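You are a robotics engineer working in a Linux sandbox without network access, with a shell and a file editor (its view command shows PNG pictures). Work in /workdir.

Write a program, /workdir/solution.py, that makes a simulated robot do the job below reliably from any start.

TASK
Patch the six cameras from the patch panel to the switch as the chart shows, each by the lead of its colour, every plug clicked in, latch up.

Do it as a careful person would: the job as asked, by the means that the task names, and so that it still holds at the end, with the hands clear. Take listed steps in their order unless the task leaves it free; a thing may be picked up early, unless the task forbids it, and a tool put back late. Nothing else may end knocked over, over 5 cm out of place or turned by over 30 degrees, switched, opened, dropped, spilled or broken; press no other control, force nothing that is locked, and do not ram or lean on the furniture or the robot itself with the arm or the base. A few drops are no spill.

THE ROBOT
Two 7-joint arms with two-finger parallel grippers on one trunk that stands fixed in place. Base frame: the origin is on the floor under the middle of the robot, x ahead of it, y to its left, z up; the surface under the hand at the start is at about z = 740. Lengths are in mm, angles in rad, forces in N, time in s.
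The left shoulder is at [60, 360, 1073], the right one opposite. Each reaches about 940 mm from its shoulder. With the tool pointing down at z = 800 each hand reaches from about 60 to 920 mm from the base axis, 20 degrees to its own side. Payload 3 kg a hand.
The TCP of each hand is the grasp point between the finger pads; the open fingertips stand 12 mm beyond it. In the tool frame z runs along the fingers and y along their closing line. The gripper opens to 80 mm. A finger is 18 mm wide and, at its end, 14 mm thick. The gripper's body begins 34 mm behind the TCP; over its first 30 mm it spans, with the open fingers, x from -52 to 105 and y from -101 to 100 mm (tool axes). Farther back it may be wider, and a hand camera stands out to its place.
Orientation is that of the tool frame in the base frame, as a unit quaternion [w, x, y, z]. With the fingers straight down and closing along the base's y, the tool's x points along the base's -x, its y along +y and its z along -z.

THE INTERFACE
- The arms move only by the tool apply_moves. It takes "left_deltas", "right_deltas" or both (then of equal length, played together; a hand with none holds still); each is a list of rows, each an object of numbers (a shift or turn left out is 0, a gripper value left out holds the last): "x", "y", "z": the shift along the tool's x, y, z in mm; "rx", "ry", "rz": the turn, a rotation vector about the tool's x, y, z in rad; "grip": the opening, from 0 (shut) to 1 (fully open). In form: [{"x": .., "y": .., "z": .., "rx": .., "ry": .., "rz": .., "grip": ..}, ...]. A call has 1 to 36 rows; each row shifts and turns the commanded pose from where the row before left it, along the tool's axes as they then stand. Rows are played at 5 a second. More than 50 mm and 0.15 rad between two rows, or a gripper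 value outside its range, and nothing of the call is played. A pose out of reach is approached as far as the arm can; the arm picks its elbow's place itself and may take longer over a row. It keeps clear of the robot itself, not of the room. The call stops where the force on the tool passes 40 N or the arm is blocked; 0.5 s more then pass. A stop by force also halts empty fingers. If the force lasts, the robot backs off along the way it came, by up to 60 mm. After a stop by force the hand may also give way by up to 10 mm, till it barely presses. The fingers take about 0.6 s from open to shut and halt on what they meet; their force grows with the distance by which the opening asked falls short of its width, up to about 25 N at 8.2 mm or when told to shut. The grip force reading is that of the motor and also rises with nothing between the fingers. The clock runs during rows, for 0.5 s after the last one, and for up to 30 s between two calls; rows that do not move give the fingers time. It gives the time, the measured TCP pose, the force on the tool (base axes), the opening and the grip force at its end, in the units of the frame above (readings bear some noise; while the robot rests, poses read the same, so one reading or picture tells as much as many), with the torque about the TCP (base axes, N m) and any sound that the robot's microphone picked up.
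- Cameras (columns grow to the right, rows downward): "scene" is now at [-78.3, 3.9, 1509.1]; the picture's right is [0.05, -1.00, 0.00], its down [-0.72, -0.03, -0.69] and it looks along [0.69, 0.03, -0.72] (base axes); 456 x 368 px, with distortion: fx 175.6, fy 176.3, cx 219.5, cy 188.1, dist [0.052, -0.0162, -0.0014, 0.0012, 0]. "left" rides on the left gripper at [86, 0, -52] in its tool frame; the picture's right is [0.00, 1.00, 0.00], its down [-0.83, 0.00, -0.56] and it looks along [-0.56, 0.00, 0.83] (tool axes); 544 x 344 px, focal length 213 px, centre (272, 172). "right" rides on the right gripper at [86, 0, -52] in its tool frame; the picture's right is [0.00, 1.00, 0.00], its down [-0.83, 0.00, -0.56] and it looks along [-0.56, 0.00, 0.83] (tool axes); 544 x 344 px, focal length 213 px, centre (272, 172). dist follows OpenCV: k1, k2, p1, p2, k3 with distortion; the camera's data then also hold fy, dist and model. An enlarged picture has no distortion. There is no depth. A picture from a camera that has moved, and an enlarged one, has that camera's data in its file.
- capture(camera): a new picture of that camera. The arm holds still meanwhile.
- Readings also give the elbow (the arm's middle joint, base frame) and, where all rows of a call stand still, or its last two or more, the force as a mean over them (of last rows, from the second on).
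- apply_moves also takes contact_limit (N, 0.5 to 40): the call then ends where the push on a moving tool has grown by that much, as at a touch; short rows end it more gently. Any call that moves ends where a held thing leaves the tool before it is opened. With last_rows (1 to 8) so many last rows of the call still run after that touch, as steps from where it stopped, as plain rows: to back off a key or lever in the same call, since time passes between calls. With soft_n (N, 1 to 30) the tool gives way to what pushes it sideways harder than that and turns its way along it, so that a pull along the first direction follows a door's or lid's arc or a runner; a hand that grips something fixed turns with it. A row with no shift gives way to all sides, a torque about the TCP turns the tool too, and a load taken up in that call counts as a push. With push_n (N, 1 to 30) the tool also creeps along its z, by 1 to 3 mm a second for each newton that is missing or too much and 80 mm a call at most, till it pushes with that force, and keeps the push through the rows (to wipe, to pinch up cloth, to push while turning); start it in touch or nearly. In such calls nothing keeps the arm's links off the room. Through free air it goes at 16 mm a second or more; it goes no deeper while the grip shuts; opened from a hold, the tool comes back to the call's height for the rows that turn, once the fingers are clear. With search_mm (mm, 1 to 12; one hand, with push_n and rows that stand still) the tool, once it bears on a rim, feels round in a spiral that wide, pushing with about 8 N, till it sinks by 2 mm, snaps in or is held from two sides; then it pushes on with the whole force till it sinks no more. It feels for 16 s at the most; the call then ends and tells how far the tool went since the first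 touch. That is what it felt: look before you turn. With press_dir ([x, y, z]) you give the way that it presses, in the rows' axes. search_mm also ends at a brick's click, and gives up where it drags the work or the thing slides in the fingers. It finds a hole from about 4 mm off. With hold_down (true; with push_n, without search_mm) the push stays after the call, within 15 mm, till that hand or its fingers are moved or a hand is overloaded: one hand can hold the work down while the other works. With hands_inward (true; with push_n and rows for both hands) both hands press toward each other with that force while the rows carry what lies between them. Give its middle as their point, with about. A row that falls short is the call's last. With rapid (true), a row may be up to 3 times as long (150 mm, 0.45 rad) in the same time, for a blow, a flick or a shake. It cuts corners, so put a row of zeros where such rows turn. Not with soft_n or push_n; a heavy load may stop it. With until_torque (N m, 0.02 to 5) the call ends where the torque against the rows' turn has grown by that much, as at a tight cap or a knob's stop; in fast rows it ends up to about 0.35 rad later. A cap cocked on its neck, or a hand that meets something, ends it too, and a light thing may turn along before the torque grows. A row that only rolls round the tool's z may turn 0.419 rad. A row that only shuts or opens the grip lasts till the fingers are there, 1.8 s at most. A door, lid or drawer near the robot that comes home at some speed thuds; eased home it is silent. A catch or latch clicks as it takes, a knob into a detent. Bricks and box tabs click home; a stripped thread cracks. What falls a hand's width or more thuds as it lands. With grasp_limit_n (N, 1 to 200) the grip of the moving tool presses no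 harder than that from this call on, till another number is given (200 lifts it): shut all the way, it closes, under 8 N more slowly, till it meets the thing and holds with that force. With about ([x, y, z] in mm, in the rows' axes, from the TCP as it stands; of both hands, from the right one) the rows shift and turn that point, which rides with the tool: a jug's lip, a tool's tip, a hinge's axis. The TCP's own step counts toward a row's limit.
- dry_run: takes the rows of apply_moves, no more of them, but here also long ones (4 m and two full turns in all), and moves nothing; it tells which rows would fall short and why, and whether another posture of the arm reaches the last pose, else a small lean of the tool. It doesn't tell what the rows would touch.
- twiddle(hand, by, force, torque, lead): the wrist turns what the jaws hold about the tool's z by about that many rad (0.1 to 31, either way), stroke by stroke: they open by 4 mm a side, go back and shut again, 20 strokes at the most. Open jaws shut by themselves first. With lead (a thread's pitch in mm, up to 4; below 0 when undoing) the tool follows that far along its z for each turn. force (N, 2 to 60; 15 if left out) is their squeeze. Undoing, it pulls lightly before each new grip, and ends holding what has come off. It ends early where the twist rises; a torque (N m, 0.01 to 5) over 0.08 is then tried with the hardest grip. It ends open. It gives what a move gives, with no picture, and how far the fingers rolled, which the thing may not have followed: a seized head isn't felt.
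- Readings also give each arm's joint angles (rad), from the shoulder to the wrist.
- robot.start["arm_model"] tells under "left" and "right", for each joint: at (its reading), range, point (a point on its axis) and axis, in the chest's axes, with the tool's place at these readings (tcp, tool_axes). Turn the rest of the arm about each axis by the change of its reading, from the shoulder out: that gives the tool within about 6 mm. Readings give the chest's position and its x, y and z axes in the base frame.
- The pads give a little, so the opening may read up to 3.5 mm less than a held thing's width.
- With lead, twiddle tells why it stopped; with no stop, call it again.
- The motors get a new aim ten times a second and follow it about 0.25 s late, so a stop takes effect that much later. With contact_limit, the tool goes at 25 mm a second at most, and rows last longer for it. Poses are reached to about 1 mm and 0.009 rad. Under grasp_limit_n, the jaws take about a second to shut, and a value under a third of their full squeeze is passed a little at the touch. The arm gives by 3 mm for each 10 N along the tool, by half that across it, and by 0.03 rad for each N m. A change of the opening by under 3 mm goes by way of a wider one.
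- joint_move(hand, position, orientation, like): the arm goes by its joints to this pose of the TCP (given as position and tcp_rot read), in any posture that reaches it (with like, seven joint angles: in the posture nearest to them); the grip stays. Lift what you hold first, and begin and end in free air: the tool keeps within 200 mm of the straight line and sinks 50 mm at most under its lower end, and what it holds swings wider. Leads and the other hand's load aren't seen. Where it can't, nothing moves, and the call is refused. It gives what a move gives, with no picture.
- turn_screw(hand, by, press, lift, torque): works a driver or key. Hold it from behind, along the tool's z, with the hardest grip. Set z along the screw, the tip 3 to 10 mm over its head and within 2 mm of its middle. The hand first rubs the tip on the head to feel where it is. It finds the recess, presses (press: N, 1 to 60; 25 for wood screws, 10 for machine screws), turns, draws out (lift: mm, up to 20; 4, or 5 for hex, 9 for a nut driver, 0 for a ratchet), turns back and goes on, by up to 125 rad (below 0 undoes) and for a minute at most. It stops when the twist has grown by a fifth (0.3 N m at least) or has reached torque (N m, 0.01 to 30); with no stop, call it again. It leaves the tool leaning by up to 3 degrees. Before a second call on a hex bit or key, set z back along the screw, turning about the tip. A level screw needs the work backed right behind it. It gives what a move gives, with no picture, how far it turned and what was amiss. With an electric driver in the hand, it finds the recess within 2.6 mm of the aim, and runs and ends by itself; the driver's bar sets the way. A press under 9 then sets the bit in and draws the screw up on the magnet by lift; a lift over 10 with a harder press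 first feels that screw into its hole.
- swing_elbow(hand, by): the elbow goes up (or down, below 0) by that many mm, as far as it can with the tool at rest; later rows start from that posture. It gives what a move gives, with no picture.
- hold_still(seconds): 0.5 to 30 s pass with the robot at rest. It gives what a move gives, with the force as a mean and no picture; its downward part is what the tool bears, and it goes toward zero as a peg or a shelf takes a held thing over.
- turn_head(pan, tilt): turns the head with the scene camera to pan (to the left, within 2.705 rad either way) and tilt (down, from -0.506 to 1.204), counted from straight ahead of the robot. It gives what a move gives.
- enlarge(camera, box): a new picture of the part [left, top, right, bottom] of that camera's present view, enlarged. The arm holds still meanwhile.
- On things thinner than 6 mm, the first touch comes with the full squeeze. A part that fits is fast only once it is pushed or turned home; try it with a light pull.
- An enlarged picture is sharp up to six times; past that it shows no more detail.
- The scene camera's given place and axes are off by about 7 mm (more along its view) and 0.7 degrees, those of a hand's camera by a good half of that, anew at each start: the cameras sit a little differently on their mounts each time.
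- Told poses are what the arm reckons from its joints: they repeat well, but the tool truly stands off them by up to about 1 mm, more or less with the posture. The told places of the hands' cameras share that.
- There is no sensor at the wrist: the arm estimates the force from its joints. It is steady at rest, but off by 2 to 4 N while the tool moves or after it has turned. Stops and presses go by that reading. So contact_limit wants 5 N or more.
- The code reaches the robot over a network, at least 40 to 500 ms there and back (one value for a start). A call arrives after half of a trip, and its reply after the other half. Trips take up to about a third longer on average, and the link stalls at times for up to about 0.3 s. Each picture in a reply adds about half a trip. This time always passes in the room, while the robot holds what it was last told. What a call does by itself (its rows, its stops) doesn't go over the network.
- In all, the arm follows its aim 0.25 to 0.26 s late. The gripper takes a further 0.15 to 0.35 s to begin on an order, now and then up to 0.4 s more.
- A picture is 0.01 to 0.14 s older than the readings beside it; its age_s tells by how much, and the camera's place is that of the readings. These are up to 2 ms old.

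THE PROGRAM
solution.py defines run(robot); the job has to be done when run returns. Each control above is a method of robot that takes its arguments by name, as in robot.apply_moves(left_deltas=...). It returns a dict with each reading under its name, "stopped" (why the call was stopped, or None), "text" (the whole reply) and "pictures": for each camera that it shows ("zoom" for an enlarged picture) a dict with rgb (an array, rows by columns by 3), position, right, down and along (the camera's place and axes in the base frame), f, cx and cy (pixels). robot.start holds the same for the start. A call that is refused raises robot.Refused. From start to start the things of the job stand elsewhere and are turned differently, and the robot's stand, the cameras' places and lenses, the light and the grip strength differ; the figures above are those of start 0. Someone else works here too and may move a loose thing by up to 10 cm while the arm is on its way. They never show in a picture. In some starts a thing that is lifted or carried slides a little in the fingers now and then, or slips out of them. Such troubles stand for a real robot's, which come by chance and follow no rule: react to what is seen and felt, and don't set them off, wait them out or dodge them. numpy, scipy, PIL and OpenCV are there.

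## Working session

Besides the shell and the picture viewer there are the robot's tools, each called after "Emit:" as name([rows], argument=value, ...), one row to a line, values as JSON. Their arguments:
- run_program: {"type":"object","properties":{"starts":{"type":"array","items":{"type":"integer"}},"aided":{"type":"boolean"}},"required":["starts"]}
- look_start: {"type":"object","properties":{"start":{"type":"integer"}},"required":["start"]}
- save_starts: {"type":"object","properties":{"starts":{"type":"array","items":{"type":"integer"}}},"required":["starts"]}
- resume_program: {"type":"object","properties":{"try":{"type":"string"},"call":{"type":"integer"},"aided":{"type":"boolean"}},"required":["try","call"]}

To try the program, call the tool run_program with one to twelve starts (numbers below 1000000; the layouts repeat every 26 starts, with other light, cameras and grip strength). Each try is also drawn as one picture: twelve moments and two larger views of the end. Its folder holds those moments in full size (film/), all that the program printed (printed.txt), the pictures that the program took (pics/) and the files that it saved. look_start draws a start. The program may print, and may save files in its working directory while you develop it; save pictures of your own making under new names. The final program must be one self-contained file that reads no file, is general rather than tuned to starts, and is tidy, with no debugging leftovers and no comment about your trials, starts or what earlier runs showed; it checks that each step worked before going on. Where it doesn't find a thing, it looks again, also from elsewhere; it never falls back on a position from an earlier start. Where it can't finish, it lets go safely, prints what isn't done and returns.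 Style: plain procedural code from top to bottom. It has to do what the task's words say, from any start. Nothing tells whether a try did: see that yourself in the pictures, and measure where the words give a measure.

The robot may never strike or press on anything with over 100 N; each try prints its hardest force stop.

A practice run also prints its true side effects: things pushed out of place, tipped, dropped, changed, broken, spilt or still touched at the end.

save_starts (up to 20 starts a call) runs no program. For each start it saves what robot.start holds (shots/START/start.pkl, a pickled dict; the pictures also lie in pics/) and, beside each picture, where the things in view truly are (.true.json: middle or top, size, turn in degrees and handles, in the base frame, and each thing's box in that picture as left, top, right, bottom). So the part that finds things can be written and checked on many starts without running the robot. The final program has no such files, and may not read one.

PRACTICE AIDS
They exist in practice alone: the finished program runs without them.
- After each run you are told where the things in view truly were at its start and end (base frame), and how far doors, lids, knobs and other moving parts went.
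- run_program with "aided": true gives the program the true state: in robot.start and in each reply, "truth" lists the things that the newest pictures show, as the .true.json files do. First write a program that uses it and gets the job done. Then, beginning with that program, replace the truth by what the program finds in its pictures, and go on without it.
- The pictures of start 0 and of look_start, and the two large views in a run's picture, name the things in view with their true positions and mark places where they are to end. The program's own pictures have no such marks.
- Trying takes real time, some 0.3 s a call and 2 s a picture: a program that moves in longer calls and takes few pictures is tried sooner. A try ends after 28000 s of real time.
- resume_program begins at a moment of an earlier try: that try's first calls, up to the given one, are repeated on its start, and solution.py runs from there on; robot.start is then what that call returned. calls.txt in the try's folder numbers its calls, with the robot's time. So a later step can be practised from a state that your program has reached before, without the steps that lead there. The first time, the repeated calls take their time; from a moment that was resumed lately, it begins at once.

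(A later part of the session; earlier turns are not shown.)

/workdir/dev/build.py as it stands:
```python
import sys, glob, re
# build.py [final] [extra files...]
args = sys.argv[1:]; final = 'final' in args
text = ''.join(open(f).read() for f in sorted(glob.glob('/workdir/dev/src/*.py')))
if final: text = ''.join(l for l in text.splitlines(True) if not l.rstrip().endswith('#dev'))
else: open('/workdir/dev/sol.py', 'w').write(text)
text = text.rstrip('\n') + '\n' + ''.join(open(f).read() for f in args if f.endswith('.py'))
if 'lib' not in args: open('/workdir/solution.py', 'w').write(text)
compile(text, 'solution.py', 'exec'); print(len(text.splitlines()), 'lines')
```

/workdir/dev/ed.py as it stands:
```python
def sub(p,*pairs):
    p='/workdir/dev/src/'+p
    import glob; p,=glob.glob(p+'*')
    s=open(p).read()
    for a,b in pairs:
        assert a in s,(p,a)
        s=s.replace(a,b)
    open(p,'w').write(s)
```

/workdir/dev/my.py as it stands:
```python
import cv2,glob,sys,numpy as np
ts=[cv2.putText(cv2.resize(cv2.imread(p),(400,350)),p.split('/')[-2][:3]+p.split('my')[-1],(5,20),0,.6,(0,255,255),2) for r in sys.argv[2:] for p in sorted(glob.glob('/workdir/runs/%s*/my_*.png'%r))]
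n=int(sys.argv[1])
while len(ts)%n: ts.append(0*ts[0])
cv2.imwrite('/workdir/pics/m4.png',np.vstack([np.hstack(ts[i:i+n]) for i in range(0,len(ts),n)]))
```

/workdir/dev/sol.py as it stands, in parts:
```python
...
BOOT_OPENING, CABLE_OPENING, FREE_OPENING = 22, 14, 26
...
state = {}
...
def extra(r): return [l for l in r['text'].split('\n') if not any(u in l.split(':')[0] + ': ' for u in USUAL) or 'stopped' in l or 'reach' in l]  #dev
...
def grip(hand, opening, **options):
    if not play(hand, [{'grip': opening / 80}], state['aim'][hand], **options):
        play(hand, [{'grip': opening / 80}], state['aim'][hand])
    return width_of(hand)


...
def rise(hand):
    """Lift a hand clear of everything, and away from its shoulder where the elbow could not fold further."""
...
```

Emit:
resume_program(try="040_start419", call=260)

```text
start 419: the program ran to its end; ended at 426 s after 5 calls; force stops 0; side effects: patch white lead is still touched; picture: runs/044_start419/film.png
truly, at the start (base frame, mm): orange patch lead middle [603.0, -316.0, 751.0]; first orange patch plug middle [583.0, -174.0, 753.0], turned -1.0 degrees; second orange patch plug middle [625.0, -175.0, 753.0], turned -1.0 degrees; purple patch lead middle [537.0, 71.0, 751.0]; first purple patch plug middle [515.0, -70.0, 753.0], turned 179.0 degrees; second purple patch plug middle [557.0, -71.0, 753.0], turned 179.0 degrees; red patch lead middle [673.0, -317.0, 751.0]; first red patch plug middle [653.0, -175.0, 753.0], turned -1.0 degrees; second red patch plug middle [695.0, -176.0, 753.0], turned -1.0 degrees; white patch lead middle [607.0, 70.0, 751.0]; first white patch plug middle [585.0, -71.0, 753.0], turned 179.0 degrees; second white patch plug middle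 [627.0, -72.0, 753.0], turned 179.0 degrees; pink patch lead middle [678.0, 69.0, 751.0]; first pink patch plug middle [655.0, -72.0, 753.0], turned 179.0 degrees; second pink patch plug middle [697.0, -72.0, 753.0], turned 179.0 degrees; teal patch lead middle [533.0, -315.0, 751.0]
truly, at the end (base frame, mm): orange patch lead middle [532.0, -346.0, 750.0]; first orange patch plug middle [414.0, -254.0, 745.0], turned 44.0 degrees; second orange patch plug middle [456.0, -233.0, 746.0], turned 46.0 degrees; purple patch lead middle [469.0, 124.0, 747.0]; first purple patch plug middle [333.0, 56.0, 745.0], turned 120.0 degrees; second purple patch plug middle [373.0, 31.0, 745.0], turned 123.0 degrees; red patch lead middle [628.0, -326.0, 751.0]; first red patch plug middle [530.0, -210.0, 753.0], turned 35.0 degrees; second red patch plug middle [576.0, -204.0, 753.0], turned 35.0 degrees; white patch lead middle [577.0, 87.0, 758.0]; first white patch plug middle [424.0, 6.0, 780.0], turned 130.0 degrees; second white patch plug middle [627.0, -72.0, 753.0], turned 179.0 degrees; first pink patch plug middle [655.0, -72.0, 753.0], turned 179.0 degrees; second pink patch plug middle [697.0, -72.0, 753.0], turned 179.0 degrees; teal patch lead middle [461.0, -366.0, 747.0]; first teal patch plug middle [328.0, -295.0, 745.0], turned 58.0 degrees
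a_start t 422.5 [444.1  40.3 752.8] F [0.0, 0.7, 0.3] T [-0.15, 0.1, 0.12] w 25.9 gf 0.1 []
b_open t 423.6 [444.1  40.3 752.9] F [0.2, 0.8, 0.0] T [-0.16, 0.13, 0.13] w 25.9 gf 0.1 []
c_up t 425.4 [443.6  40.5 772.6] F [0.0, 0.5, -0.7] T [-0.02, 0.01, -0.12] w 25.9 gf 0.0 []
```

```bash
cd /workdir/dev; python3 my.py 3 043 044
```

```text
(no output)
```

View /workdir/pics/m4.png

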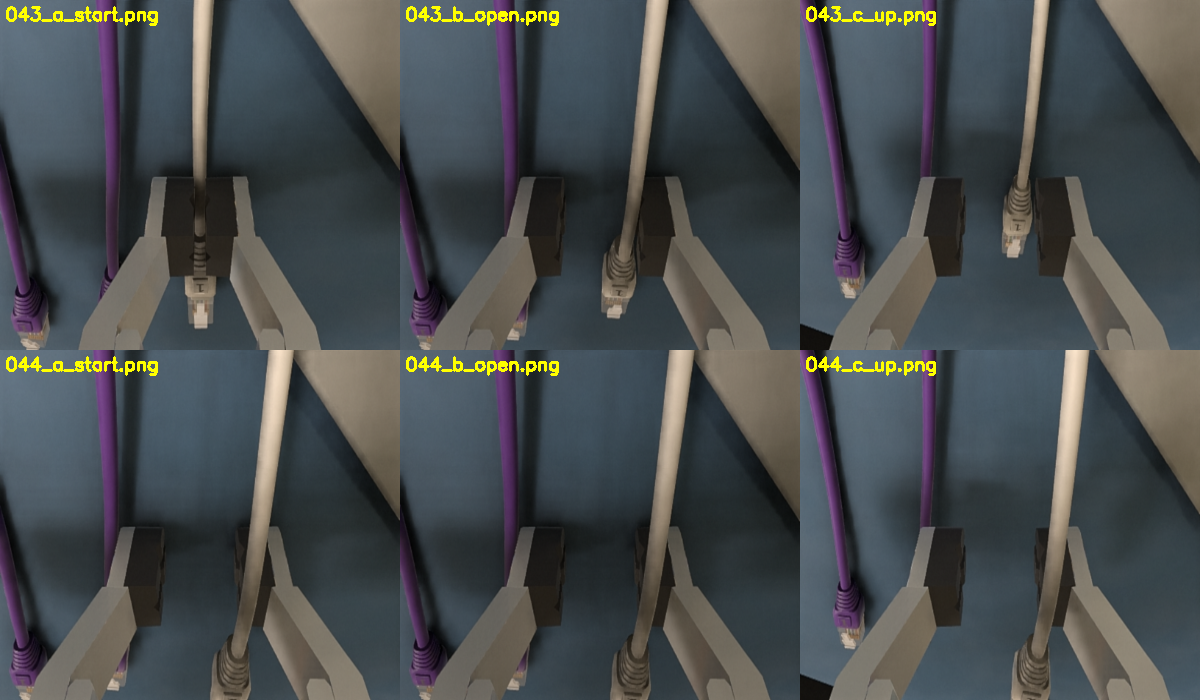

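```bash
cd /workdir/dev; cat > e8.py <<'E'


def run(robot):
    def show(name, r):
        print(name, 't', r['t'], np.round(r['left_position'], 1), 'F', r['left_wrist_force'], 'w', r['left_width'], 'gf', r['left_gripper_force'], extra(r))
        p = robot.enlarge(camera='left', box=[150, 130, 394, 344])['pictures']['zoom']
        cv2.imwrite('my_%s.png' % name, p['rgb'][..., ::-1])
    show('a_slack', robot.apply_moves(left_deltas=[{'grip': 0}], grasp_limit_n=1))
    show('b_open', robot.apply_moves(left_deltas=[{'grip': 26 / 80}], grasp_limit_n=200))
    for k in range(10):
        robot.apply_moves(left_deltas=[{'z': -2.5, 'y': 6}])
        robot.apply_moves(left_deltas=[{'grip': 0}])
        r = robot.apply_moves(left_deltas=[{'z': -10}, {'y': -6}, {'z': 6}, {'z': 3}, {'z': 3.5}])
        print('  pressed', r['left_wrist_force'], r['left_width'])
        if k % 2:
            r = robot.apply_moves(left_deltas=[{'grip': 0}], grasp_limit_n=1)
            print('  slack', r['left_wrist_force'], r['left_width'])
        show('c%d_%s' % (k, 'slack' if k % 2 else 'plain'), robot.apply_moves(left_deltas=[{'grip': 26 / 80}], grasp_limit_n=200))
E
python3 build.py e8.py
```

```text
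1326 lines
```

Emit:
resume_program(try="040_start419", call=259)

```text
start 419: the program ran to its end; ended at 481 s after 59 calls; force stops 0; side effects: patch purple lead is still touched; picture: runs/045_start419/film.png
truly, at the start (base frame, mm): orange patch lead middle [603.0, -316.0, 751.0]; first orange patch plug middle [583.0, -174.0, 753.0], turned -1.0 degrees; second orange patch plug middle [625.0, -175.0, 753.0], turned -1.0 degrees; purple patch lead middle [537.0, 71.0, 751.0]; first purple patch plug middle [515.0, -70.0, 753.0], turned 179.0 degrees; second purple patch plug middle [557.0, -71.0, 753.0], turned 179.0 degrees; red patch lead middle [673.0, -317.0, 751.0]; first red patch plug middle [653.0, -175.0, 753.0], turned -1.0 degrees; second red patch plug middle [695.0, -176.0, 753.0], turned -1.0 degrees; white patch lead middle [607.0, 70.0, 751.0]; first white patch plug middle [585.0, -71.0, 753.0], turned 179.0 degrees; second white patch plug middle [627.0, -72.0, 753.0], turned 179.0 degrees; pink patch lead middle [678.0, 69.0, 751.0]; first pink patch plug middle [655.0, -72.0, 753.0], turned 179.0 degrees; second pink patch plug middle [697.0, -72.0, 753.0], turned 179.0 degrees; teal patch lead middle [533.0, -315.0, 751.0]
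truly, at the end (base frame, mm): orange patch lead middle [532.0, -346.0, 750.0]; first orange patch plug middle [414.0, -254.0, 745.0], turned 44.0 degrees; second orange patch plug middle [456.0, -233.0, 746.0], turned 46.0 degrees; purple patch lead middle [469.0, 124.0, 747.0]; first purple patch plug middle [333.0, 56.0, 745.0], turned 120.0 degrees; second purple patch plug middle [373.0, 31.0, 745.0], turned 123.0 degrees; red patch lead middle [628.0, -326.0, 751.0]; first red patch plug middle [530.0, -210.0, 753.0], turned 35.0 degrees; second red patch plug middle [576.0, -204.0, 753.0], turned 35.0 degrees; white patch lead middle [577.0, 93.0, 750.0]; first white patch plug middle [420.0, 18.0, 745.0], turned 132.0 degrees; second white patch plug middle [627.0, -72.0, 753.0], turned 179.0 degrees; pink patch lead middle [678.0, 69.0, 751.0]; first pink patch plug middle [655.0, -72.0, 753.0], turned 179.0 degrees; second pink patch plug middle [697.0, -72.0, 753.0], turned 179.0 degrees; teal patch lead middle [461.0, -366.0, 747.0]
a_slack t 422.4 [443.9  40.3 753. ] F [0.2, 1.0, 0.5] w 4.3 gf 1.6 []
b_open t 423.9 [444.   40.3 753.2] F [0.3, 0.9, 0.3] w 26.3 gf 0.0 []
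  pressed [0.1, 1.0, 1.7] 3.8
c0_plain t 429.0 [443.1  40.4 753. ] F [-0.3, 1.0, 0.1] w 25.7 gf 0.0 []
  pressed [1.5, 1.4, 0.8] 3.8
  slack [0.3, 0.3, 0.8] 4.1
c1_slack t 435.3 [443.8  40.5 752.9] F [0.2, 0.3, 0.6] w 26.3 gf 0.0 []
  pressed [0.0, -1.1, 0.4] 3.8
c2_plain t 440.3 [443.8  40.2 752.5] F [-0.4, -0.8, -0.3] w 25.7 gf 0.0 []
  pressed [0.5, 0.2, 0.7] 0.0
  slack [0.2, 0.0, 0.5] 0.0
c3_slack t 446.2 [443.8  40.5 752.8] F [0.3, 0.2, 0.8] w 25.9 gf 0.2 []
  pressed [0.0, 0.2, 0.7] 0.0
c4_plain t 451.4 [443.8  40.4 753.2] F [0.1, 0.4, 0.6] w 25.9 gf 0.1 []
  pressed [0.9, 0.4, 0.6] 0.0
  slack [0.7, 0.7, 0.4] 0.0
c5_slack t 457.4 [443.7  40.1 753.1] F [0.8, 0.6, 0.3] w 25.9 gf 0.1 []
  pressed [0.4, -0.5, 1.9] 3.4
c6_plain t 462.6 [443.8  40.4 752.9] F [0.4, 0.1, 1.3] w 26.5 gf 0.1 []
  pressed [0.3, -0.3, 1.1] 3.4
  slack [0.6, 0.4, 1.0] 4.1
c7_slack t 469.2 [443.9  39.9 753.2] F [0.5, 0.5, 0.3] w 26.3 gf 0.1 []
  pressed [0.2, 1.3, 1.2] 3.4
c8_plain t 474.6 [443.7  40.2 752.8] F [-0.2, 1.7, 0.2] w 26.5 gf 0.0 []
  pressed [-0.1, 0.9, 0.3] 3.4
  slack [0.7, 1.0, -0.2] 4.1
c9_slack t 480.9 [443.3  40.2 752.7] F [0.2, 0.8, -0.9] w 26.3 gf 0.0 []
```

```bash
cd /workdir/dev; python3 my.py 4 045
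```

```text
(no output)
```

View /workdir/pics/m4.png

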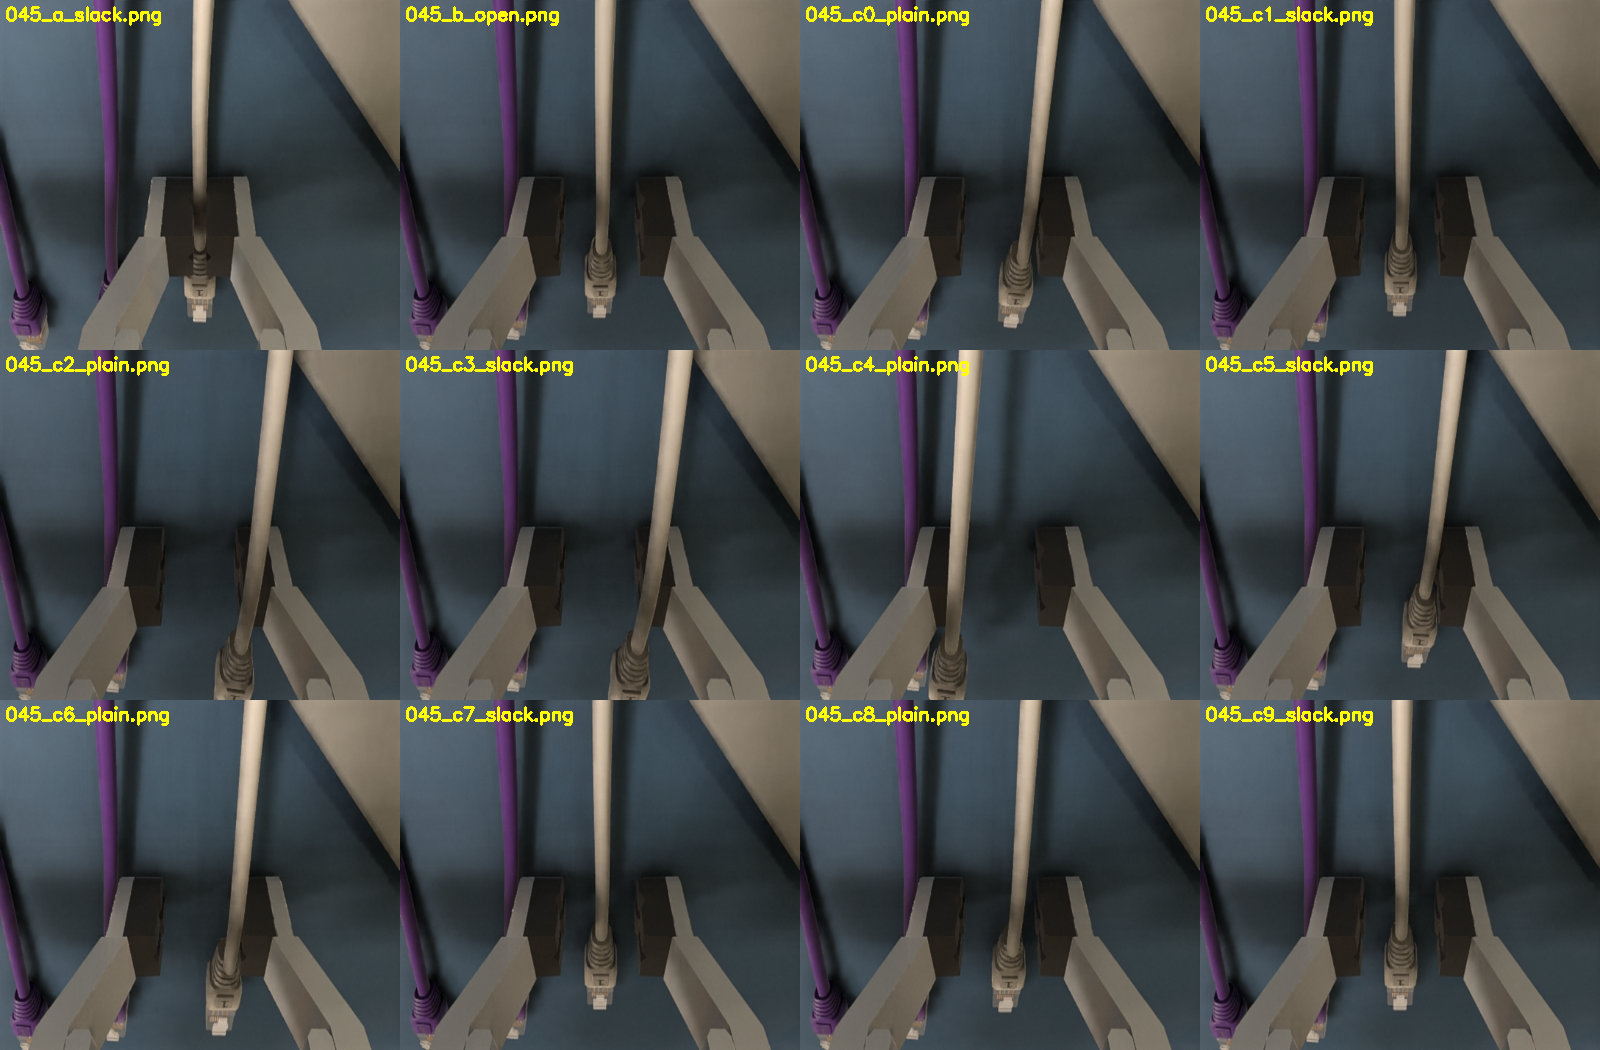

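```bash
cd /workdir/dev; python3 - <<'E'
from ed import sub
sub('75',('''    """Open the fingers and rise. A cable that springs back would ride up on a finger, so that one makes room."""
    grip(hand, FREE_OPENING)
''','''    """Open the fingers and rise.

    A squeezed lead would jump, so the grip goes slack first. The finger toward which the lead springs back makes room.
    """
    if state['reading'][hand + '_gripper_force'] > 5:
        grip(hand, 0, grasp_limit_n=1)
    grip(hand, FREE_OPENING, grasp_limit_n=200)
'''))
E
python3 build.py
```

```text
1313 lines
```

Emit:
run_program(starts=[442,443,444,445,446,447,448,449,450,451,452,453])

```text
start 442: the program ran to its end; ended at 1221 s after 710 calls; force stops 0; side effects: none; picture: runs/046_start442/film.png
truly, at the start (base frame, mm): orange patch lead middle [589.0, -218.0, 751.0]; first orange patch plug middle [568.0, -76.0, 753.0], turned 0.0 degrees; second orange patch plug middle [611.0, -76.0, 753.0], turned 0.0 degrees; purple patch lead middle [520.0, 169.0, 751.0]; first purple patch plug middle [499.0, 27.0, 753.0], turned 180.0 degrees; second purple patch plug middle [541.0, 27.0, 753.0], turned 180.0 degrees; red patch lead middle [659.0, -218.0, 751.0]; first red patch plug middle [638.0, -76.0, 753.0], turned 0.0 degrees; second red patch plug middle [681.0, -76.0, 753.0], turned 0.0 degrees; white patch lead middle [590.0, 169.0, 751.0]; first white patch plug middle [569.0, 27.0, 753.0], turned 180.0 degrees; second white patch plug middle [611.0, 27.0, 753.0], turned 180.0 degrees; pink patch lead middle [660.0, 169.0, 751.0]; first pink patch plug middle [639.0, 27.0, 753.0], turned 180.0 degrees; second pink patch plug middle [681.0, 27.0, 753.0], turned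 180.0 degrees; teal patch lead middle [519.0, -218.0, 751.0]
truly, at the end (base frame, mm): orange patch lead middle [596.0, 54.0, 769.0]; first orange patch plug middle [727.0, 167.0, 786.0], turned -90.0 degrees; second orange patch plug middle [727.0, -49.0, 786.0], turned -90.0 degrees; purple patch lead middle [598.0, 27.0, 774.0]; first purple patch plug middle [726.0, -105.0, 786.0], turned -90.0 degrees; second purple patch plug middle [727.0, 139.0, 786.0], turned -90.0 degrees; red patch lead middle [589.0, 43.0, 767.0]; first red patch plug middle [727.0, 111.0, 786.0], turned -90.0 degrees; second red patch plug middle [727.0, -21.0, 786.0], turned -90.0 degrees; white patch lead middle [598.0, -38.0, 770.0]; first white patch plug middle [726.0, -161.0, 786.0], turned -90.0 degrees; second white patch plug middle [727.0, 83.0, 786.0], turned -90.0 degrees; pink patch lead middle [589.0, -4.0, 766.0]; first pink patch plug middle [726.0, -77.0, 786.0], turned -90.0 degrees; second pink patch plug middle [727.0, 55.0, 786.0], turned -90.0 degrees; teal patch lead middle [596.0, -89.0, 769.0]
All six leads are patched; every plug is fast and shows in its jack.

start 443: the program ran to its end; ended at 1177 s after 716 calls; force stops 0; side effects: none; picture: runs/046_start443/film.png
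truly, at the start (base frame, mm): orange patch lead middle [597.0, -110.0, 751.0]; first orange patch plug middle [577.0, 32.0, 753.0], turned -1.0 degrees; second orange patch plug middle [619.0, 32.0, 753.0], turned -1.0 degrees; purple patch lead middle [531.0, 278.0, 751.0]; first purple patch plug middle [508.0, 136.0, 753.0], turned 179.0 degrees; second purple patch plug middle [550.0, 136.0, 753.0], turned 179.0 degrees; red patch lead middle [667.0, -110.0, 751.0]; first red patch plug middle [647.0, 31.0, 753.0], turned -1.0 degrees; second red patch plug middle [689.0, 31.0, 753.0], turned -1.0 degrees; white patch lead middle [601.0, 277.0, 751.0]; first white patch plug middle [578.0, 136.0, 753.0], turned 179.0 degrees; second white patch plug middle [620.0, 135.0, 753.0], turned 179.0 degrees; pink patch lead middle [671.0, 276.0, 751.0]; first pink patch plug middle [648.0, 135.0, 753.0], turned 179.0 degrees; second pink patch plug middle [690.0, 134.0, 753.0], turned 179.0 degrees; teal patch lead middle [527.0, -109.0, 751.0]
truly, at the end (base frame, mm): orange patch lead middle [605.0, 163.0, 770.0]; first orange patch plug middle [738.0, 274.0, 786.0], turned -91.0 degrees; second orange patch plug middle [736.0, 58.0, 786.0], turned -91.0 degrees; purple patch lead middle [608.0, 131.0, 773.0]; first purple patch plug middle [735.0, 2.0, 786.0], turned -91.0 degrees; second purple patch plug middle [737.0, 246.0, 786.0], turned -91.0 degrees; red patch lead middle [599.0, 151.0, 766.0]; first red patch plug middle [737.0, 218.0, 786.0], turned -91.0 degrees; second red patch plug middle [736.0, 86.0, 786.0], turned -91.0 degrees; white patch lead middle [608.0, 70.0, 770.0]; first white patch plug middle [734.0, -54.0, 786.0], turned -91.0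 degrees; second white patch plug middle [737.0, 190.0, 786.0], turned -91.0 degrees; pink patch lead middle [599.0, 105.0, 766.0]; first pink patch plug middle [735.0, 30.0, 786.0], turned -91.0 degrees; second pink patch plug middle [737.0, 162.0, 786.0], turned -91.0 degrees; teal patch lead middle [605.0, 17.0, 770.0]
All six leads are patched; every plug is fast and shows in its jack.

start 444: the program ran to its end; ended at 1289 s after 724 calls; force stops 0; side effects: none; picture: runs/046_start444/film.png
truly, at the start (base frame, mm): orange patch lead middle [605.0, -177.0, 751.0]; first orange patch plug middle [579.0, -36.0, 753.0], turned 2.0 degrees; second orange patch plug middle [621.0, -35.0, 753.0], turned 2.0 degrees; purple patch lead middle [521.0, 207.0, 751.0]; first purple patch plug middle [505.0, 64.0, 753.0], turned -178.0 degrees; second purple patch plug middle [547.0, 66.0, 753.0], turned -178.0 degrees; red patch lead middle [675.0, -174.0, 751.0]; first red patch plug middle [649.0, -34.0, 753.0], turned 2.0 degrees; second red patch plug middle [691.0, -32.0, 753.0], turned 2.0 degrees; white patch lead middle [591.0, 209.0, 751.0]; first white patch plug middle [575.0, 67.0, 753.0], turned -178.0 degrees; second white patch plug middle [617.0, 69.0, 753.0], turned -178.0 degrees; pink patch lead middle [661.0, 212.0, 751.0]; first pink patch plug middle [645.0, 70.0, 753.0], turned -178.0 degrees; second pink patch plug middle [687.0, 71.0, 753.0], turned -178.0 degrees; teal patch lead middle [535.0, -180.0, 751.0]
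truly, at the end (base frame, mm): orange patch lead middle [602.0, 95.0, 769.0]; first orange patch plug middle [728.0, 213.0, 786.0], turned -88.0 degrees; second orange patch plug middle [736.0, -3.0, 786.0], turned -88.0 degrees; purple patch lead middle [605.0, 68.0, 774.0]; first purple patch plug middle [738.0, -59.0, 786.0], turned -88.0 degrees; second purple patch plug middle [729.0, 185.0, 786.0], turned -88.0 degrees; red patch lead middle [595.0, 83.0, 767.0]; first red patch plug middle [730.0, 157.0, 786.0], turned -88.0 degrees; second red patch plug middle [735.0, 25.0, 786.0], turned -88.0 degrees; white patch lead middle [608.0, 3.0, 770.0]; first white patch plug middle [740.0, -115.0, 786.0], turned -88.0 degrees; second white patch plug middle [731.0, 129.0, 786.0], turned -88.0 degrees; pink patch lead middle [597.0, 37.0, 766.0]; first pink patch plug middle [737.0, -31.0, 786.0], turned -88.0 degrees; second pink patch plug middle [732.0, 101.0, 786.0], turned -88.0 degrees; teal patch lead middle [607.0, -46.0, 769.0]
All six leads are patched; every plug is fast and shows in its jack.

start 445: the program ran to its end; ended at 1381 s after 706 calls; force stops 0; side effects: none; picture: runs/046_start445/film.png
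truly, at the start (base frame, mm): orange patch lead middle [603.0, -316.0, 751.0]; first orange patch plug middle [583.0, -174.0, 753.0], turned -1.0 degrees; second orange patch plug middle [625.0, -175.0, 753.0], turned -1.0 degrees; purple patch lead middle [537.0, 71.0, 751.0]; first purple patch plug middle [515.0, -70.0, 753.0], turned 179.0 degrees; second purple patch plug middle [557.0, -71.0, 753.0], turned 179.0 degrees; red patch lead middle [673.0, -317.0, 751.0]; first red patch plug middle [653.0, -175.0, 753.0], turned -1.0 degrees; second red patch plug middle [695.0, -176.0, 753.0], turned -1.0 degrees; white patch lead middle [607.0, 70.0, 751.0]; first white patch plug middle [585.0, -71.0, 753.0], turned 179.0 degrees; second white patch plug middle [627.0, -72.0, 753.0], turned 179.0 degrees; pink patch lead middle [678.0, 69.0, 751.0]; first pink patch plug middle [655.0, -72.0, 753.0], turned 179.0 degrees; second pink patch plug middle [697.0, -72.0, 753.0], turned 179.0 degrees; teal patch lead middle [533.0, -315.0, 751.0]
truly, at the end (base frame, mm): orange patch lead middle [613.0, -44.0, 769.0]; first orange patch plug middle [745.0, 67.0, 786.0], turned -91.0 degrees; second orange patch plug middle [742.0, -149.0, 786.0], turned -91.0 degrees; purple patch lead middle [615.0, -72.0, 774.0]; first purple patch plug middle [741.0, -205.0, 786.0], turned -91.0 degrees; second purple patch plug middle [744.0, 39.0, 786.0], turned -91.0 degrees; red patch lead middle [606.0, -55.0, 767.0]; first red patch plug middle [744.0, 11.0, 786.0], turned -91.0 degrees; second red patch plug middle [742.0, -121.0, 786.0], turned -91.0 degrees; white patch lead middle [614.0, -136.0, 770.0]; first white patch plug middle [741.0, -260.0, 786.0],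 turned -91.0 degrees; second white patch plug middle [744.0, -17.0, 786.0], turned -91.0 degrees; pink patch lead middle [605.0, -102.0, 766.0]; first pink patch plug middle [742.0, -177.0, 786.0], turned -91.0 degrees; second pink patch plug middle [743.0, -45.0, 786.0], turned -91.0 degrees; teal patch lead middle [611.0, -185.0, 769.0]
All six leads are patched; every plug is fast and shows in its jack.

start 446: the program ran to its end; ended at 1316 s after 751 calls; force stops 0; side effects: none; picture: runs/046_start446/film.png
truly, at the start (base frame, mm): orange patch lead middle [650.0, -225.0, 751.0]; first orange patch plug middle [627.0, -83.0, 753.0], turned 1.0 degrees; second orange patch plug middle [669.0, -83.0, 753.0], turned 1.0 degrees; purple patch lead middle [574.0, 161.0, 751.0]; first purple patch plug middle [555.0, 19.0, 753.0], turned -179.0 degrees; second purple patch plug middle [597.0, 20.0, 753.0], turned -179.0 degrees; red patch lead middle [720.0, -224.0, 751.0]; first red patch plug middle [697.0, -82.0, 753.0], turned 1.0 degrees; second red patch plug middle [739.0, -82.0, 753.0], turned 1.0 degrees; white patch lead middle [644.0, 162.0, 751.0]; first white patch plug middle [625.0, 20.0, 753.0], turned -179.0 degrees; second white patch plug middle [667.0, 21.0, 753.0], turned -179.0 degrees; pink patch lead middle [714.0, 163.0, 751.0]; first pink patch plug middle [695.0, 21.0, 753.0], turned -179.0 degrees; second pink patch plug middle [737.0, 22.0, 753.0], turned -179.0 degrees; teal patch lead middle [580.0, -226.0, 751.0]
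truly, at the end (base frame, mm): orange patch lead middle [652.0, 48.0, 769.0]; first orange patch plug middle [781.0, 162.0, 786.0], turned -89.0 degrees; second orange patch plug middle [784.0, -53.0, 786.0], turned -89.0 degrees; purple patch lead middle [656.0, 21.0, 774.0]; first purple patch plug middle [785.0, -109.0, 786.0], turned -89.0 degrees; second purple patch plug middle [782.0, 134.0, 786.0], turned -89.0 degrees; red patch lead middle [646.0, 36.0, 767.0]; first red patch plug middle [782.0, 107.0, 786.0], turned -89.0 degrees; second red patch plug middle [784.0, -25.0, 786.0], turned -89.0 degrees; white patch lead middle [656.0, -45.0, 770.0]; first white patch plug middle [786.0, -165.0, 786.0], turned -89.0 degrees; second white patch plug middle [783.0, 79.0, 786.0], turned -89.0 degrees; pink patch lead middle [646.0, -10.0, 766.0]; first pink patch plug middle [785.0, -81.0, 786.0], turned -89.0 degrees; second pink patch plug middle [783.0, 51.0, 786.0], turned -89.0 degrees; teal patch lead middle [654.0, -93.0, 769.0]
All six leads are patched; every plug is fast and shows in its jack.

start 447: the program ran to its end; ended at 1297 s after 731 calls; force stops 0; side effects: none; picture: runs/046_start447/film.png
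truly, at the start (base frame, mm): orange patch lead middle [640.0, -122.0, 751.0]; first orange patch plug middle [626.0, 20.0, 753.0], turned -3.0 degrees; second orange patch plug middle [668.0, 18.0, 753.0], turned -3.0 degrees; purple patch lead middle [588.0, 267.0, 751.0]; first purple patch plug middle [561.0, 126.0, 753.0], turned 177.0 degrees; second purple patch plug middle [603.0, 124.0, 753.0], turned 177.0 degrees; red patch lead middle [710.0, -126.0, 751.0]; first red patch plug middle [696.0, 17.0, 753.0], turned -3.0 degrees; second red patch plug middle [738.0, 15.0, 753.0], turned -3.0 degrees; white patch lead middle [658.0, 263.0, 751.0]; first white patch plug middle [631.0, 123.0, 753.0], turned 177.0 degrees; second white patch plug middle [673.0, 121.0, 753.0], turned 177.0 degrees; pink patch lead middle [728.0, 260.0, 751.0]; first pink patch plug middle [701.0, 120.0, 753.0], turned 177.0 degrees; second pink patch plug middle [743.0, 118.0, 753.0], turned 177.0 degrees; teal patch lead middle [570.0, -119.0, 751.0]
truly, at the end (base frame, mm): orange patch lead middle [660.0, 148.0, 769.0]; first orange patch plug middle [795.0, 256.0, 786.0], turned -93.0 degrees; second orange patch plug middle [785.0, 40.0, 786.0], turned -93.0 degrees; purple patch lead middle [661.0, 121.0, 774.0]; first purple patch plug middle [783.0, -16.0, 786.0], turned -93.0 degrees; second purple patch plug middle [794.0, 228.0, 786.0], turned -93.0 degrees; red patch lead middle [652.0, 137.0, 767.0]; first red patch plug middle [793.0, 200.0, 786.0], turned -93.0 degrees; second red patch plug middle [787.0, 68.0, 786.0], turned -93.0 degrees; white patch lead middle [658.0, 57.0, 769.0]; first white patch plug middle [780.0, -72.0, 786.0], turned -93.0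 degrees; second white patch plug middle [791.0, 172.0, 786.0], turned -93.0 degrees; pink patch lead middle [650.0, 91.0, 766.0]; first pink patch plug middle [784.0, 12.0, 786.0], turned -93.0 degrees; second pink patch plug middle [790.0, 144.0, 786.0], turned -93.0 degrees; teal patch lead middle [653.0, 8.0, 769.0]
All six leads are patched; every plug is fast and shows in its jack.

start 448: the program ran to its end; ended at 1445 s after 759 calls; force stops 0; side effects: none; picture: runs/046_start448/film.png
truly, at the start (base frame, mm): orange patch lead middle [609.0, -171.0, 751.0]; first orange patch plug middle [590.0, -29.0, 753.0], turned -1.0 degrees; second orange patch plug middle [632.0, -30.0, 753.0], turned -1.0 degrees; purple patch lead middle [545.0, 217.0, 751.0]; first purple patch plug middle [522.0, 76.0, 753.0], turned 179.0 degrees; second purple patch plug middle [564.0, 75.0, 753.0], turned 179.0 degrees; red patch lead middle [679.0, -172.0, 751.0]; first red patch plug middle [660.0, -30.0, 753.0], turned -1.0 degrees; second red patch plug middle [702.0, -31.0, 753.0], turned -1.0 degrees; white patch lead middle [615.0, 216.0, 751.0]; first white patch plug middle [592.0, 74.0, 753.0], turned 179.0 degrees; second white patch plug middle [634.0, 74.0, 753.0], turned 179.0 degrees; pink patch lead middle [685.0, 215.0, 751.0]; first pink patch plug middle [662.0, 73.0, 753.0], turned 179.0 degrees; second pink patch plug middle [704.0, 73.0, 753.0], turned 179.0 degrees; teal patch lead middle [539.0, -170.0, 751.0]
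truly, at the end (base frame, mm): orange patch lead middle [620.0, 103.0, 769.0]; first orange patch plug middle [752.0, 212.0, 786.0], turned -91.0 degrees; second orange patch plug middle [749.0, -4.0, 786.0], turned -91.0 degrees; purple patch lead middle [623.0, 76.0, 774.0]; first purple patch plug middle [748.0, -60.0, 786.0], turned -91.0 degrees; second purple patch plug middle [752.0, 184.0, 786.0], turned -91.0 degrees; red patch lead middle [613.0, 89.0, 768.0]; first red patch plug middle [751.0, 156.0, 786.0], turned -91.0 degrees; second red patch plug middle [749.0, 24.0, 786.0], turned -91.0 degrees; white patch lead middle [621.0, 9.0, 769.0]; first white patch plug middle [747.0, -116.0, 786.0], turned -91.0 degrees; second white patch plug middle [751.0, 128.0, 786.0], turned -91.0 degrees; pink patch lead middle [612.0, 43.0, 766.0]; first pink patch plug middle [748.0, -32.0, 786.0], turned -91.0 degrees; second pink patch plug middle [750.0, 100.0, 786.0], turned -91.0 degrees; teal patch lead middle [617.0, -39.0, 770.0]
All six leads are patched; every plug is fast and shows in its jack.

start 449: the program ran to its end; ended at 1163 s after 703 calls; force stops 0; side effects: none; picture: runs/046_start449/film.png
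truly, at the start (base frame, mm): orange patch lead middle [603.0, -281.0, 751.0]; first orange patch plug middle [582.0, -140.0, 753.0], turned 0.0 degrees; second orange patch plug middle [624.0, -140.0, 753.0], turned 0.0 degrees; purple patch lead middle [531.0, 105.0, 751.0]; first purple patch plug middle [511.0, -37.0, 753.0], turned -180.0 degrees; second purple patch plug middle [553.0, -37.0, 753.0], turned -180.0 degrees; red patch lead middle [673.0, -281.0, 751.0]; first red patch plug middle [652.0, -140.0, 753.0], turned 0.0 degrees; second red patch plug middle [694.0, -140.0, 753.0], turned 0.0 degrees; white patch lead middle [601.0, 105.0, 751.0]; first white patch plug middle [581.0, -37.0, 753.0], turned -180.0 degrees; second white patch plug middle [623.0, -36.0, 753.0], turned -180.0 degrees; pink patch lead middle [671.0, 105.0, 751.0]; first pink patch plug middle [651.0, -36.0, 753.0], turned -180.0 degrees; second pink patch plug middle [693.0, -36.0, 753.0], turned -180.0 degrees; teal patch lead middle [533.0, -282.0, 751.0]
truly, at the end (base frame, mm): orange patch lead middle [608.0, -10.0, 770.0]; first orange patch plug middle [738.0, 104.0, 786.0], turned -90.0 degrees; second orange patch plug middle [740.0, -112.0, 786.0], turned -90.0 degrees; purple patch lead middle [611.0, -38.0, 775.0]; first purple patch plug middle [740.0, -168.0, 786.0], turned -90.0 degrees; second purple patch plug middle [739.0, 76.0, 786.0], turned -90.0 degrees; red patch lead middle [601.0, -21.0, 767.0]; first red patch plug middle [739.0, 48.0, 786.0], turned -90.0 degrees; second red patch plug middle [739.0, -84.0, 786.0], turned -90.0 degrees; white patch lead middle [611.0, -102.0, 770.0]; first white patch plug middle [740.0, -224.0, 786.0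], turned -90.0 degrees; second white patch plug middle [739.0, 20.0, 786.0], turned -90.0 degrees; pink patch lead middle [602.0, -68.0, 766.0]; first pink patch plug middle [740.0, -140.0, 786.0], turned -90.0 degrees; second pink patch plug middle [739.0, -8.0, 786.0], turned -90.0 degrees; teal patch lead middle [609.0, -149.0, 769.0]
All six leads are patched; every plug is fast and shows in its jack.

start 450: the program ran to its end; ended at 1101 s after 698 calls; force stops 0; side effects: none; picture: runs/046_start450/film.png
truly, at the start (base frame, mm): orange patch lead middle [649.0, -226.0, 751.0]; first orange patch plug middle [623.0, -85.0, 753.0], turned 2.0 degrees; second orange patch plug middle [665.0, -83.0, 753.0], turned 2.0 degrees; purple patch lead middle [564.0, 158.0, 751.0]; first purple patch plug middle [549.0, 16.0, 753.0], turned -178.0 degrees; second purple patch plug middle [591.0, 17.0, 753.0], turned -178.0 degrees; red patch lead middle [719.0, -223.0, 751.0]; first red patch plug middle [693.0, -82.0, 753.0], turned 2.0 degrees; second red patch plug middle [735.0, -81.0, 753.0], turned 2.0 degrees; white patch lead middle [634.0, 160.0, 751.0]; first white patch plug middle [619.0, 18.0, 753.0], turned -178.0 degrees; second white patch plug middle [661.0, 20.0, 753.0], turned -178.0 degrees; pink patch lead middle [704.0, 163.0, 751.0]; first pink patch plug middle [689.0, 21.0, 753.0], turned -178.0 degrees; second pink patch plug middle [731.0, 23.0, 753.0], turned -178.0 degrees; teal patch lead middle [579.0, -228.0, 751.0]
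truly, at the end (base frame, mm): orange patch lead middle [644.0, 48.0, 770.0]; first orange patch plug middle [771.0, 165.0, 786.0], turned -88.0 degrees; second orange patch plug middle [780.0, -51.0, 786.0], turned -88.0 degrees; purple patch lead middle [648.0, 15.0, 773.0]; first purple patch plug middle [782.0, -107.0, 786.0], turned -88.0 degrees; second purple patch plug middle [772.0, 137.0, 786.0], turned -88.0 degrees; red patch lead middle [639.0, 34.0, 766.0]; first red patch plug middle [773.0, 109.0, 786.0], turned -88.0 degrees; second red patch plug middle [779.0, -23.0, 786.0], turned -88.0 degrees; white patch lead middle [651.0, -45.0, 769.0]; first white patch plug middle [784.0, -163.0, 786.0], turned -88.0 degrees; second white patch plug middle [775.0, 81.0, 786.0], turned -88.0 degrees; pink patch lead middle [641.0, -11.0, 766.0]; first pink patch plug middle [781.0, -79.0, 786.0], turned -88.0 degrees; second pink patch plug middle [776.0, 53.0, 786.0], turned -88.0 degrees; teal patch lead middle [650.0, -94.0, 769.0]
All six leads are patched; every plug is fast and shows in its jack.

start 451: the program ran to its end; ended at 1408 s after 705 calls; force stops 0; side effects: none; picture: runs/046_start451/film.png
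truly, at the start (base frame, mm): orange patch lead middle [592.0, -329.0, 751.0]; first orange patch plug middle [573.0, -187.0, 753.0], turned -1.0 degrees; second orange patch plug middle [615.0, -188.0, 753.0], turned -1.0 degrees; purple patch lead middle [527.0, 58.0, 751.0]; first purple patch plug middle [504.0, -83.0, 753.0], turned 179.0 degrees; second purple patch plug middle [546.0, -83.0, 753.0], turned 179.0 degrees; red patch lead middle [662.0, -330.0, 751.0]; first red patch plug middle [643.0, -188.0, 753.0], turned -1.0 degrees; second red patch plug middle [685.0, -189.0, 753.0], turned -1.0 degrees; white patch lead middle [597.0, 57.0, 751.0]; first white patch plug middle [574.0, -84.0, 753.0], turned 179.0 degrees; second white patch plug middle [616.0, -84.0, 753.0], turned 179.0 degrees; pink patch lead middle [667.0, 56.0, 751.0]; first pink patch plug middle [644.0, -85.0, 753.0], turned 179.0 degrees; second pink patch plug middle [686.0, -85.0, 753.0], turned 179.0 degrees; teal patch lead middle [522.0, -328.0, 751.0]
truly, at the end (base frame, mm): orange patch lead middle [602.0, -58.0, 769.0]; first orange patch plug middle [734.0, 54.0, 786.0], turned -91.0 degrees; second orange patch plug middle [731.0, -162.0, 786.0], turned -91.0 degrees; purple patch lead middle [604.0, -86.0, 775.0]; first purple patch plug middle [730.0, -218.0, 786.0], turned -91.0 degrees; second purple patch plug middle [734.0, 26.0, 786.0], turned -91.0 degrees; red patch lead middle [595.0, -69.0, 767.0]; first red patch plug middle [733.0, -2.0, 786.0], turned -91.0 degrees; second red patch plug middle [732.0, -134.0, 786.0], turned -91.0 degrees; white patch lead middle [603.0, -149.0, 770.0]; first white patch plug middle [730.0, -274.0, 786.0],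 turned -91.0 degrees; second white patch plug middle [733.0, -30.0, 786.0], turned -91.0 degrees; pink patch lead middle [594.0, -115.0, 766.0]; first pink patch plug middle [731.0, -190.0, 786.0], turned -91.0 degrees; second pink patch plug middle [733.0, -58.0, 786.0], turned -91.0 degrees; teal patch lead middle [600.0, -195.0, 769.0]
All six leads are patched; every plug is fast and shows in its jack.

start 452: the program ran to its end; ended at 1242 s after 759 calls; force stops 1, the hardest at 40 N; side effects: none; picture: runs/046_start452/film.png
truly, at the start (base frame, mm): orange patch lead middle [595.0, -316.0, 751.0]; first orange patch plug middle [579.0, -174.0, 753.0], turned -2.0 degrees; second orange patch plug middle [621.0, -176.0, 753.0], turned -2.0 degrees; purple patch lead middle [540.0, 73.0, 751.0]; first purple patch plug middle [513.0, -68.0, 753.0], turned 178.0 degrees; second purple patch plug middle [555.0, -70.0, 753.0], turned 178.0 degrees; red patch lead middle [665.0, -319.0, 751.0]; first red patch plug middle [649.0, -177.0, 753.0], turned -2.0 degrees; second red patch plug middle [691.0, -178.0, 753.0], turned -2.0 degrees; white patch lead middle [610.0, 70.0, 751.0]; first white patch plug middle [583.0, -71.0, 753.0], turned 178.0 degrees; second white patch plug middle [625.0, -72.0, 753.0], turned 178.0 degrees; pink patch lead middle [680.0, 67.0, 751.0]; first pink patch plug middle [653.0, -73.0, 753.0], turned 178.0 degrees; second pink patch plug middle [695.0, -75.0, 753.0], turned 178.0 degrees; teal patch lead middle [525.0, -313.0, 751.0]
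truly, at the end (base frame, mm): orange patch lead middle [611.0, -43.0, 770.0]; first orange patch plug middle [747.0, 63.0, 786.0], turned -92.0 degrees; second orange patch plug middle [738.0, -152.0, 786.0], turned -92.0 degrees; purple patch lead middle [613.0, -75.0, 773.0]; first purple patch plug middle [736.0, -208.0, 786.0], turned -92.0 degrees; second purple patch plug middle [745.0, 35.0, 786.0], turned -92.0 degrees; red patch lead middle [604.0, -56.0, 766.0]; first red patch plug middle [744.0, 7.0, 786.0], turned -92.0 degrees; second red patch plug middle [739.0, -124.0, 786.0], turned -92.0 degrees; white patch lead middle [611.0, -137.0, 770.0]; first white patch plug middle [734.0, -264.0, 786.0], turned -92.0 degrees; second white patch plug middle [743.0, -21.0, 786.0], turned -92.0 degrees; pink patch lead middle [603.0, -102.0, 766.0]; first pink patch plug middle [737.0, -180.0, 786.0], turned -92.0 degrees; second pink patch plug middle [742.0, -48.0, 786.0], turned -92.0 degrees; teal patch lead middle [606.0, -183.0, 769.0]
All six leads are patched; every plug is fast and shows in its jack.

start 453: the program ran to its end; ended at 1463 s after 737 calls; force stops 0; side effects: none; picture: runs/046_start453/film.png
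truly, at the start (base frame, mm): orange patch lead middle [596.0, -179.0, 751.0]; first orange patch plug middle [579.0, -37.0, 753.0], turned -1.0 degrees; second orange patch plug middle [621.0, -38.0, 753.0], turned -1.0 degrees; purple patch lead middle [535.0, 209.0, 751.0]; first purple patch plug middle [511.0, 68.0, 753.0], turned 179.0 degrees; second purple patch plug middle [553.0, 67.0, 753.0], turned 179.0 degrees; red patch lead middle [666.0, -180.0, 751.0]; first red patch plug middle [649.0, -38.0, 753.0], turned -1.0 degrees; second red patch plug middle [691.0, -39.0, 753.0], turned -1.0 degrees; white patch lead middle [605.0, 207.0, 751.0]; first white patch plug middle [581.0, 66.0, 753.0], turned 179.0 degrees; second white patch plug middle [623.0, 66.0, 753.0], turned 179.0 degrees; pink patch lead middle [675.0, 206.0, 751.0]; first pink patch plug middle [651.0, 65.0, 753.0], turned 179.0 degrees; second pink patch plug middle [693.0, 64.0, 753.0], turned 179.0 degrees; teal patch lead middle [526.0, -177.0, 751.0]
truly, at the end (base frame, mm): orange patch lead middle [608.0, 94.0, 770.0]; first orange patch plug middle [742.0, 203.0, 786.0], turned -91.0 degrees; second orange patch plug middle [737.0, -13.0, 786.0], turned -91.0 degrees; purple patch lead middle [611.0, 62.0, 773.0]; first purple patch plug middle [736.0, -69.0, 786.0], turned -91.0 degrees; second purple patch plug middle [741.0, 175.0, 786.0], turned -91.0 degrees; red patch lead middle [602.0, 81.0, 766.0]; first red patch plug middle [741.0, 147.0, 786.0], turned -91.0 degrees; second red patch plug middle [738.0, 15.0, 786.0], turned -91.0 degrees; white patch lead middle [609.0, 1.0, 770.0]; first white patch plug middle [735.0, -125.0, 786.0], turned -91.0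 degrees; second white patch plug middle [740.0, 119.0, 786.0], turned -91.0 degrees; pink patch lead middle [601.0, 35.0, 766.0]; first pink patch plug middle [737.0, -41.0, 786.0], turned -91.0 degrees; second pink patch plug middle [740.0, 91.0, 786.0], turned -91.0 degrees; teal patch lead middle [605.0, -47.0, 769.0]
All six leads are patched; every plug is fast and shows in its jack.
```

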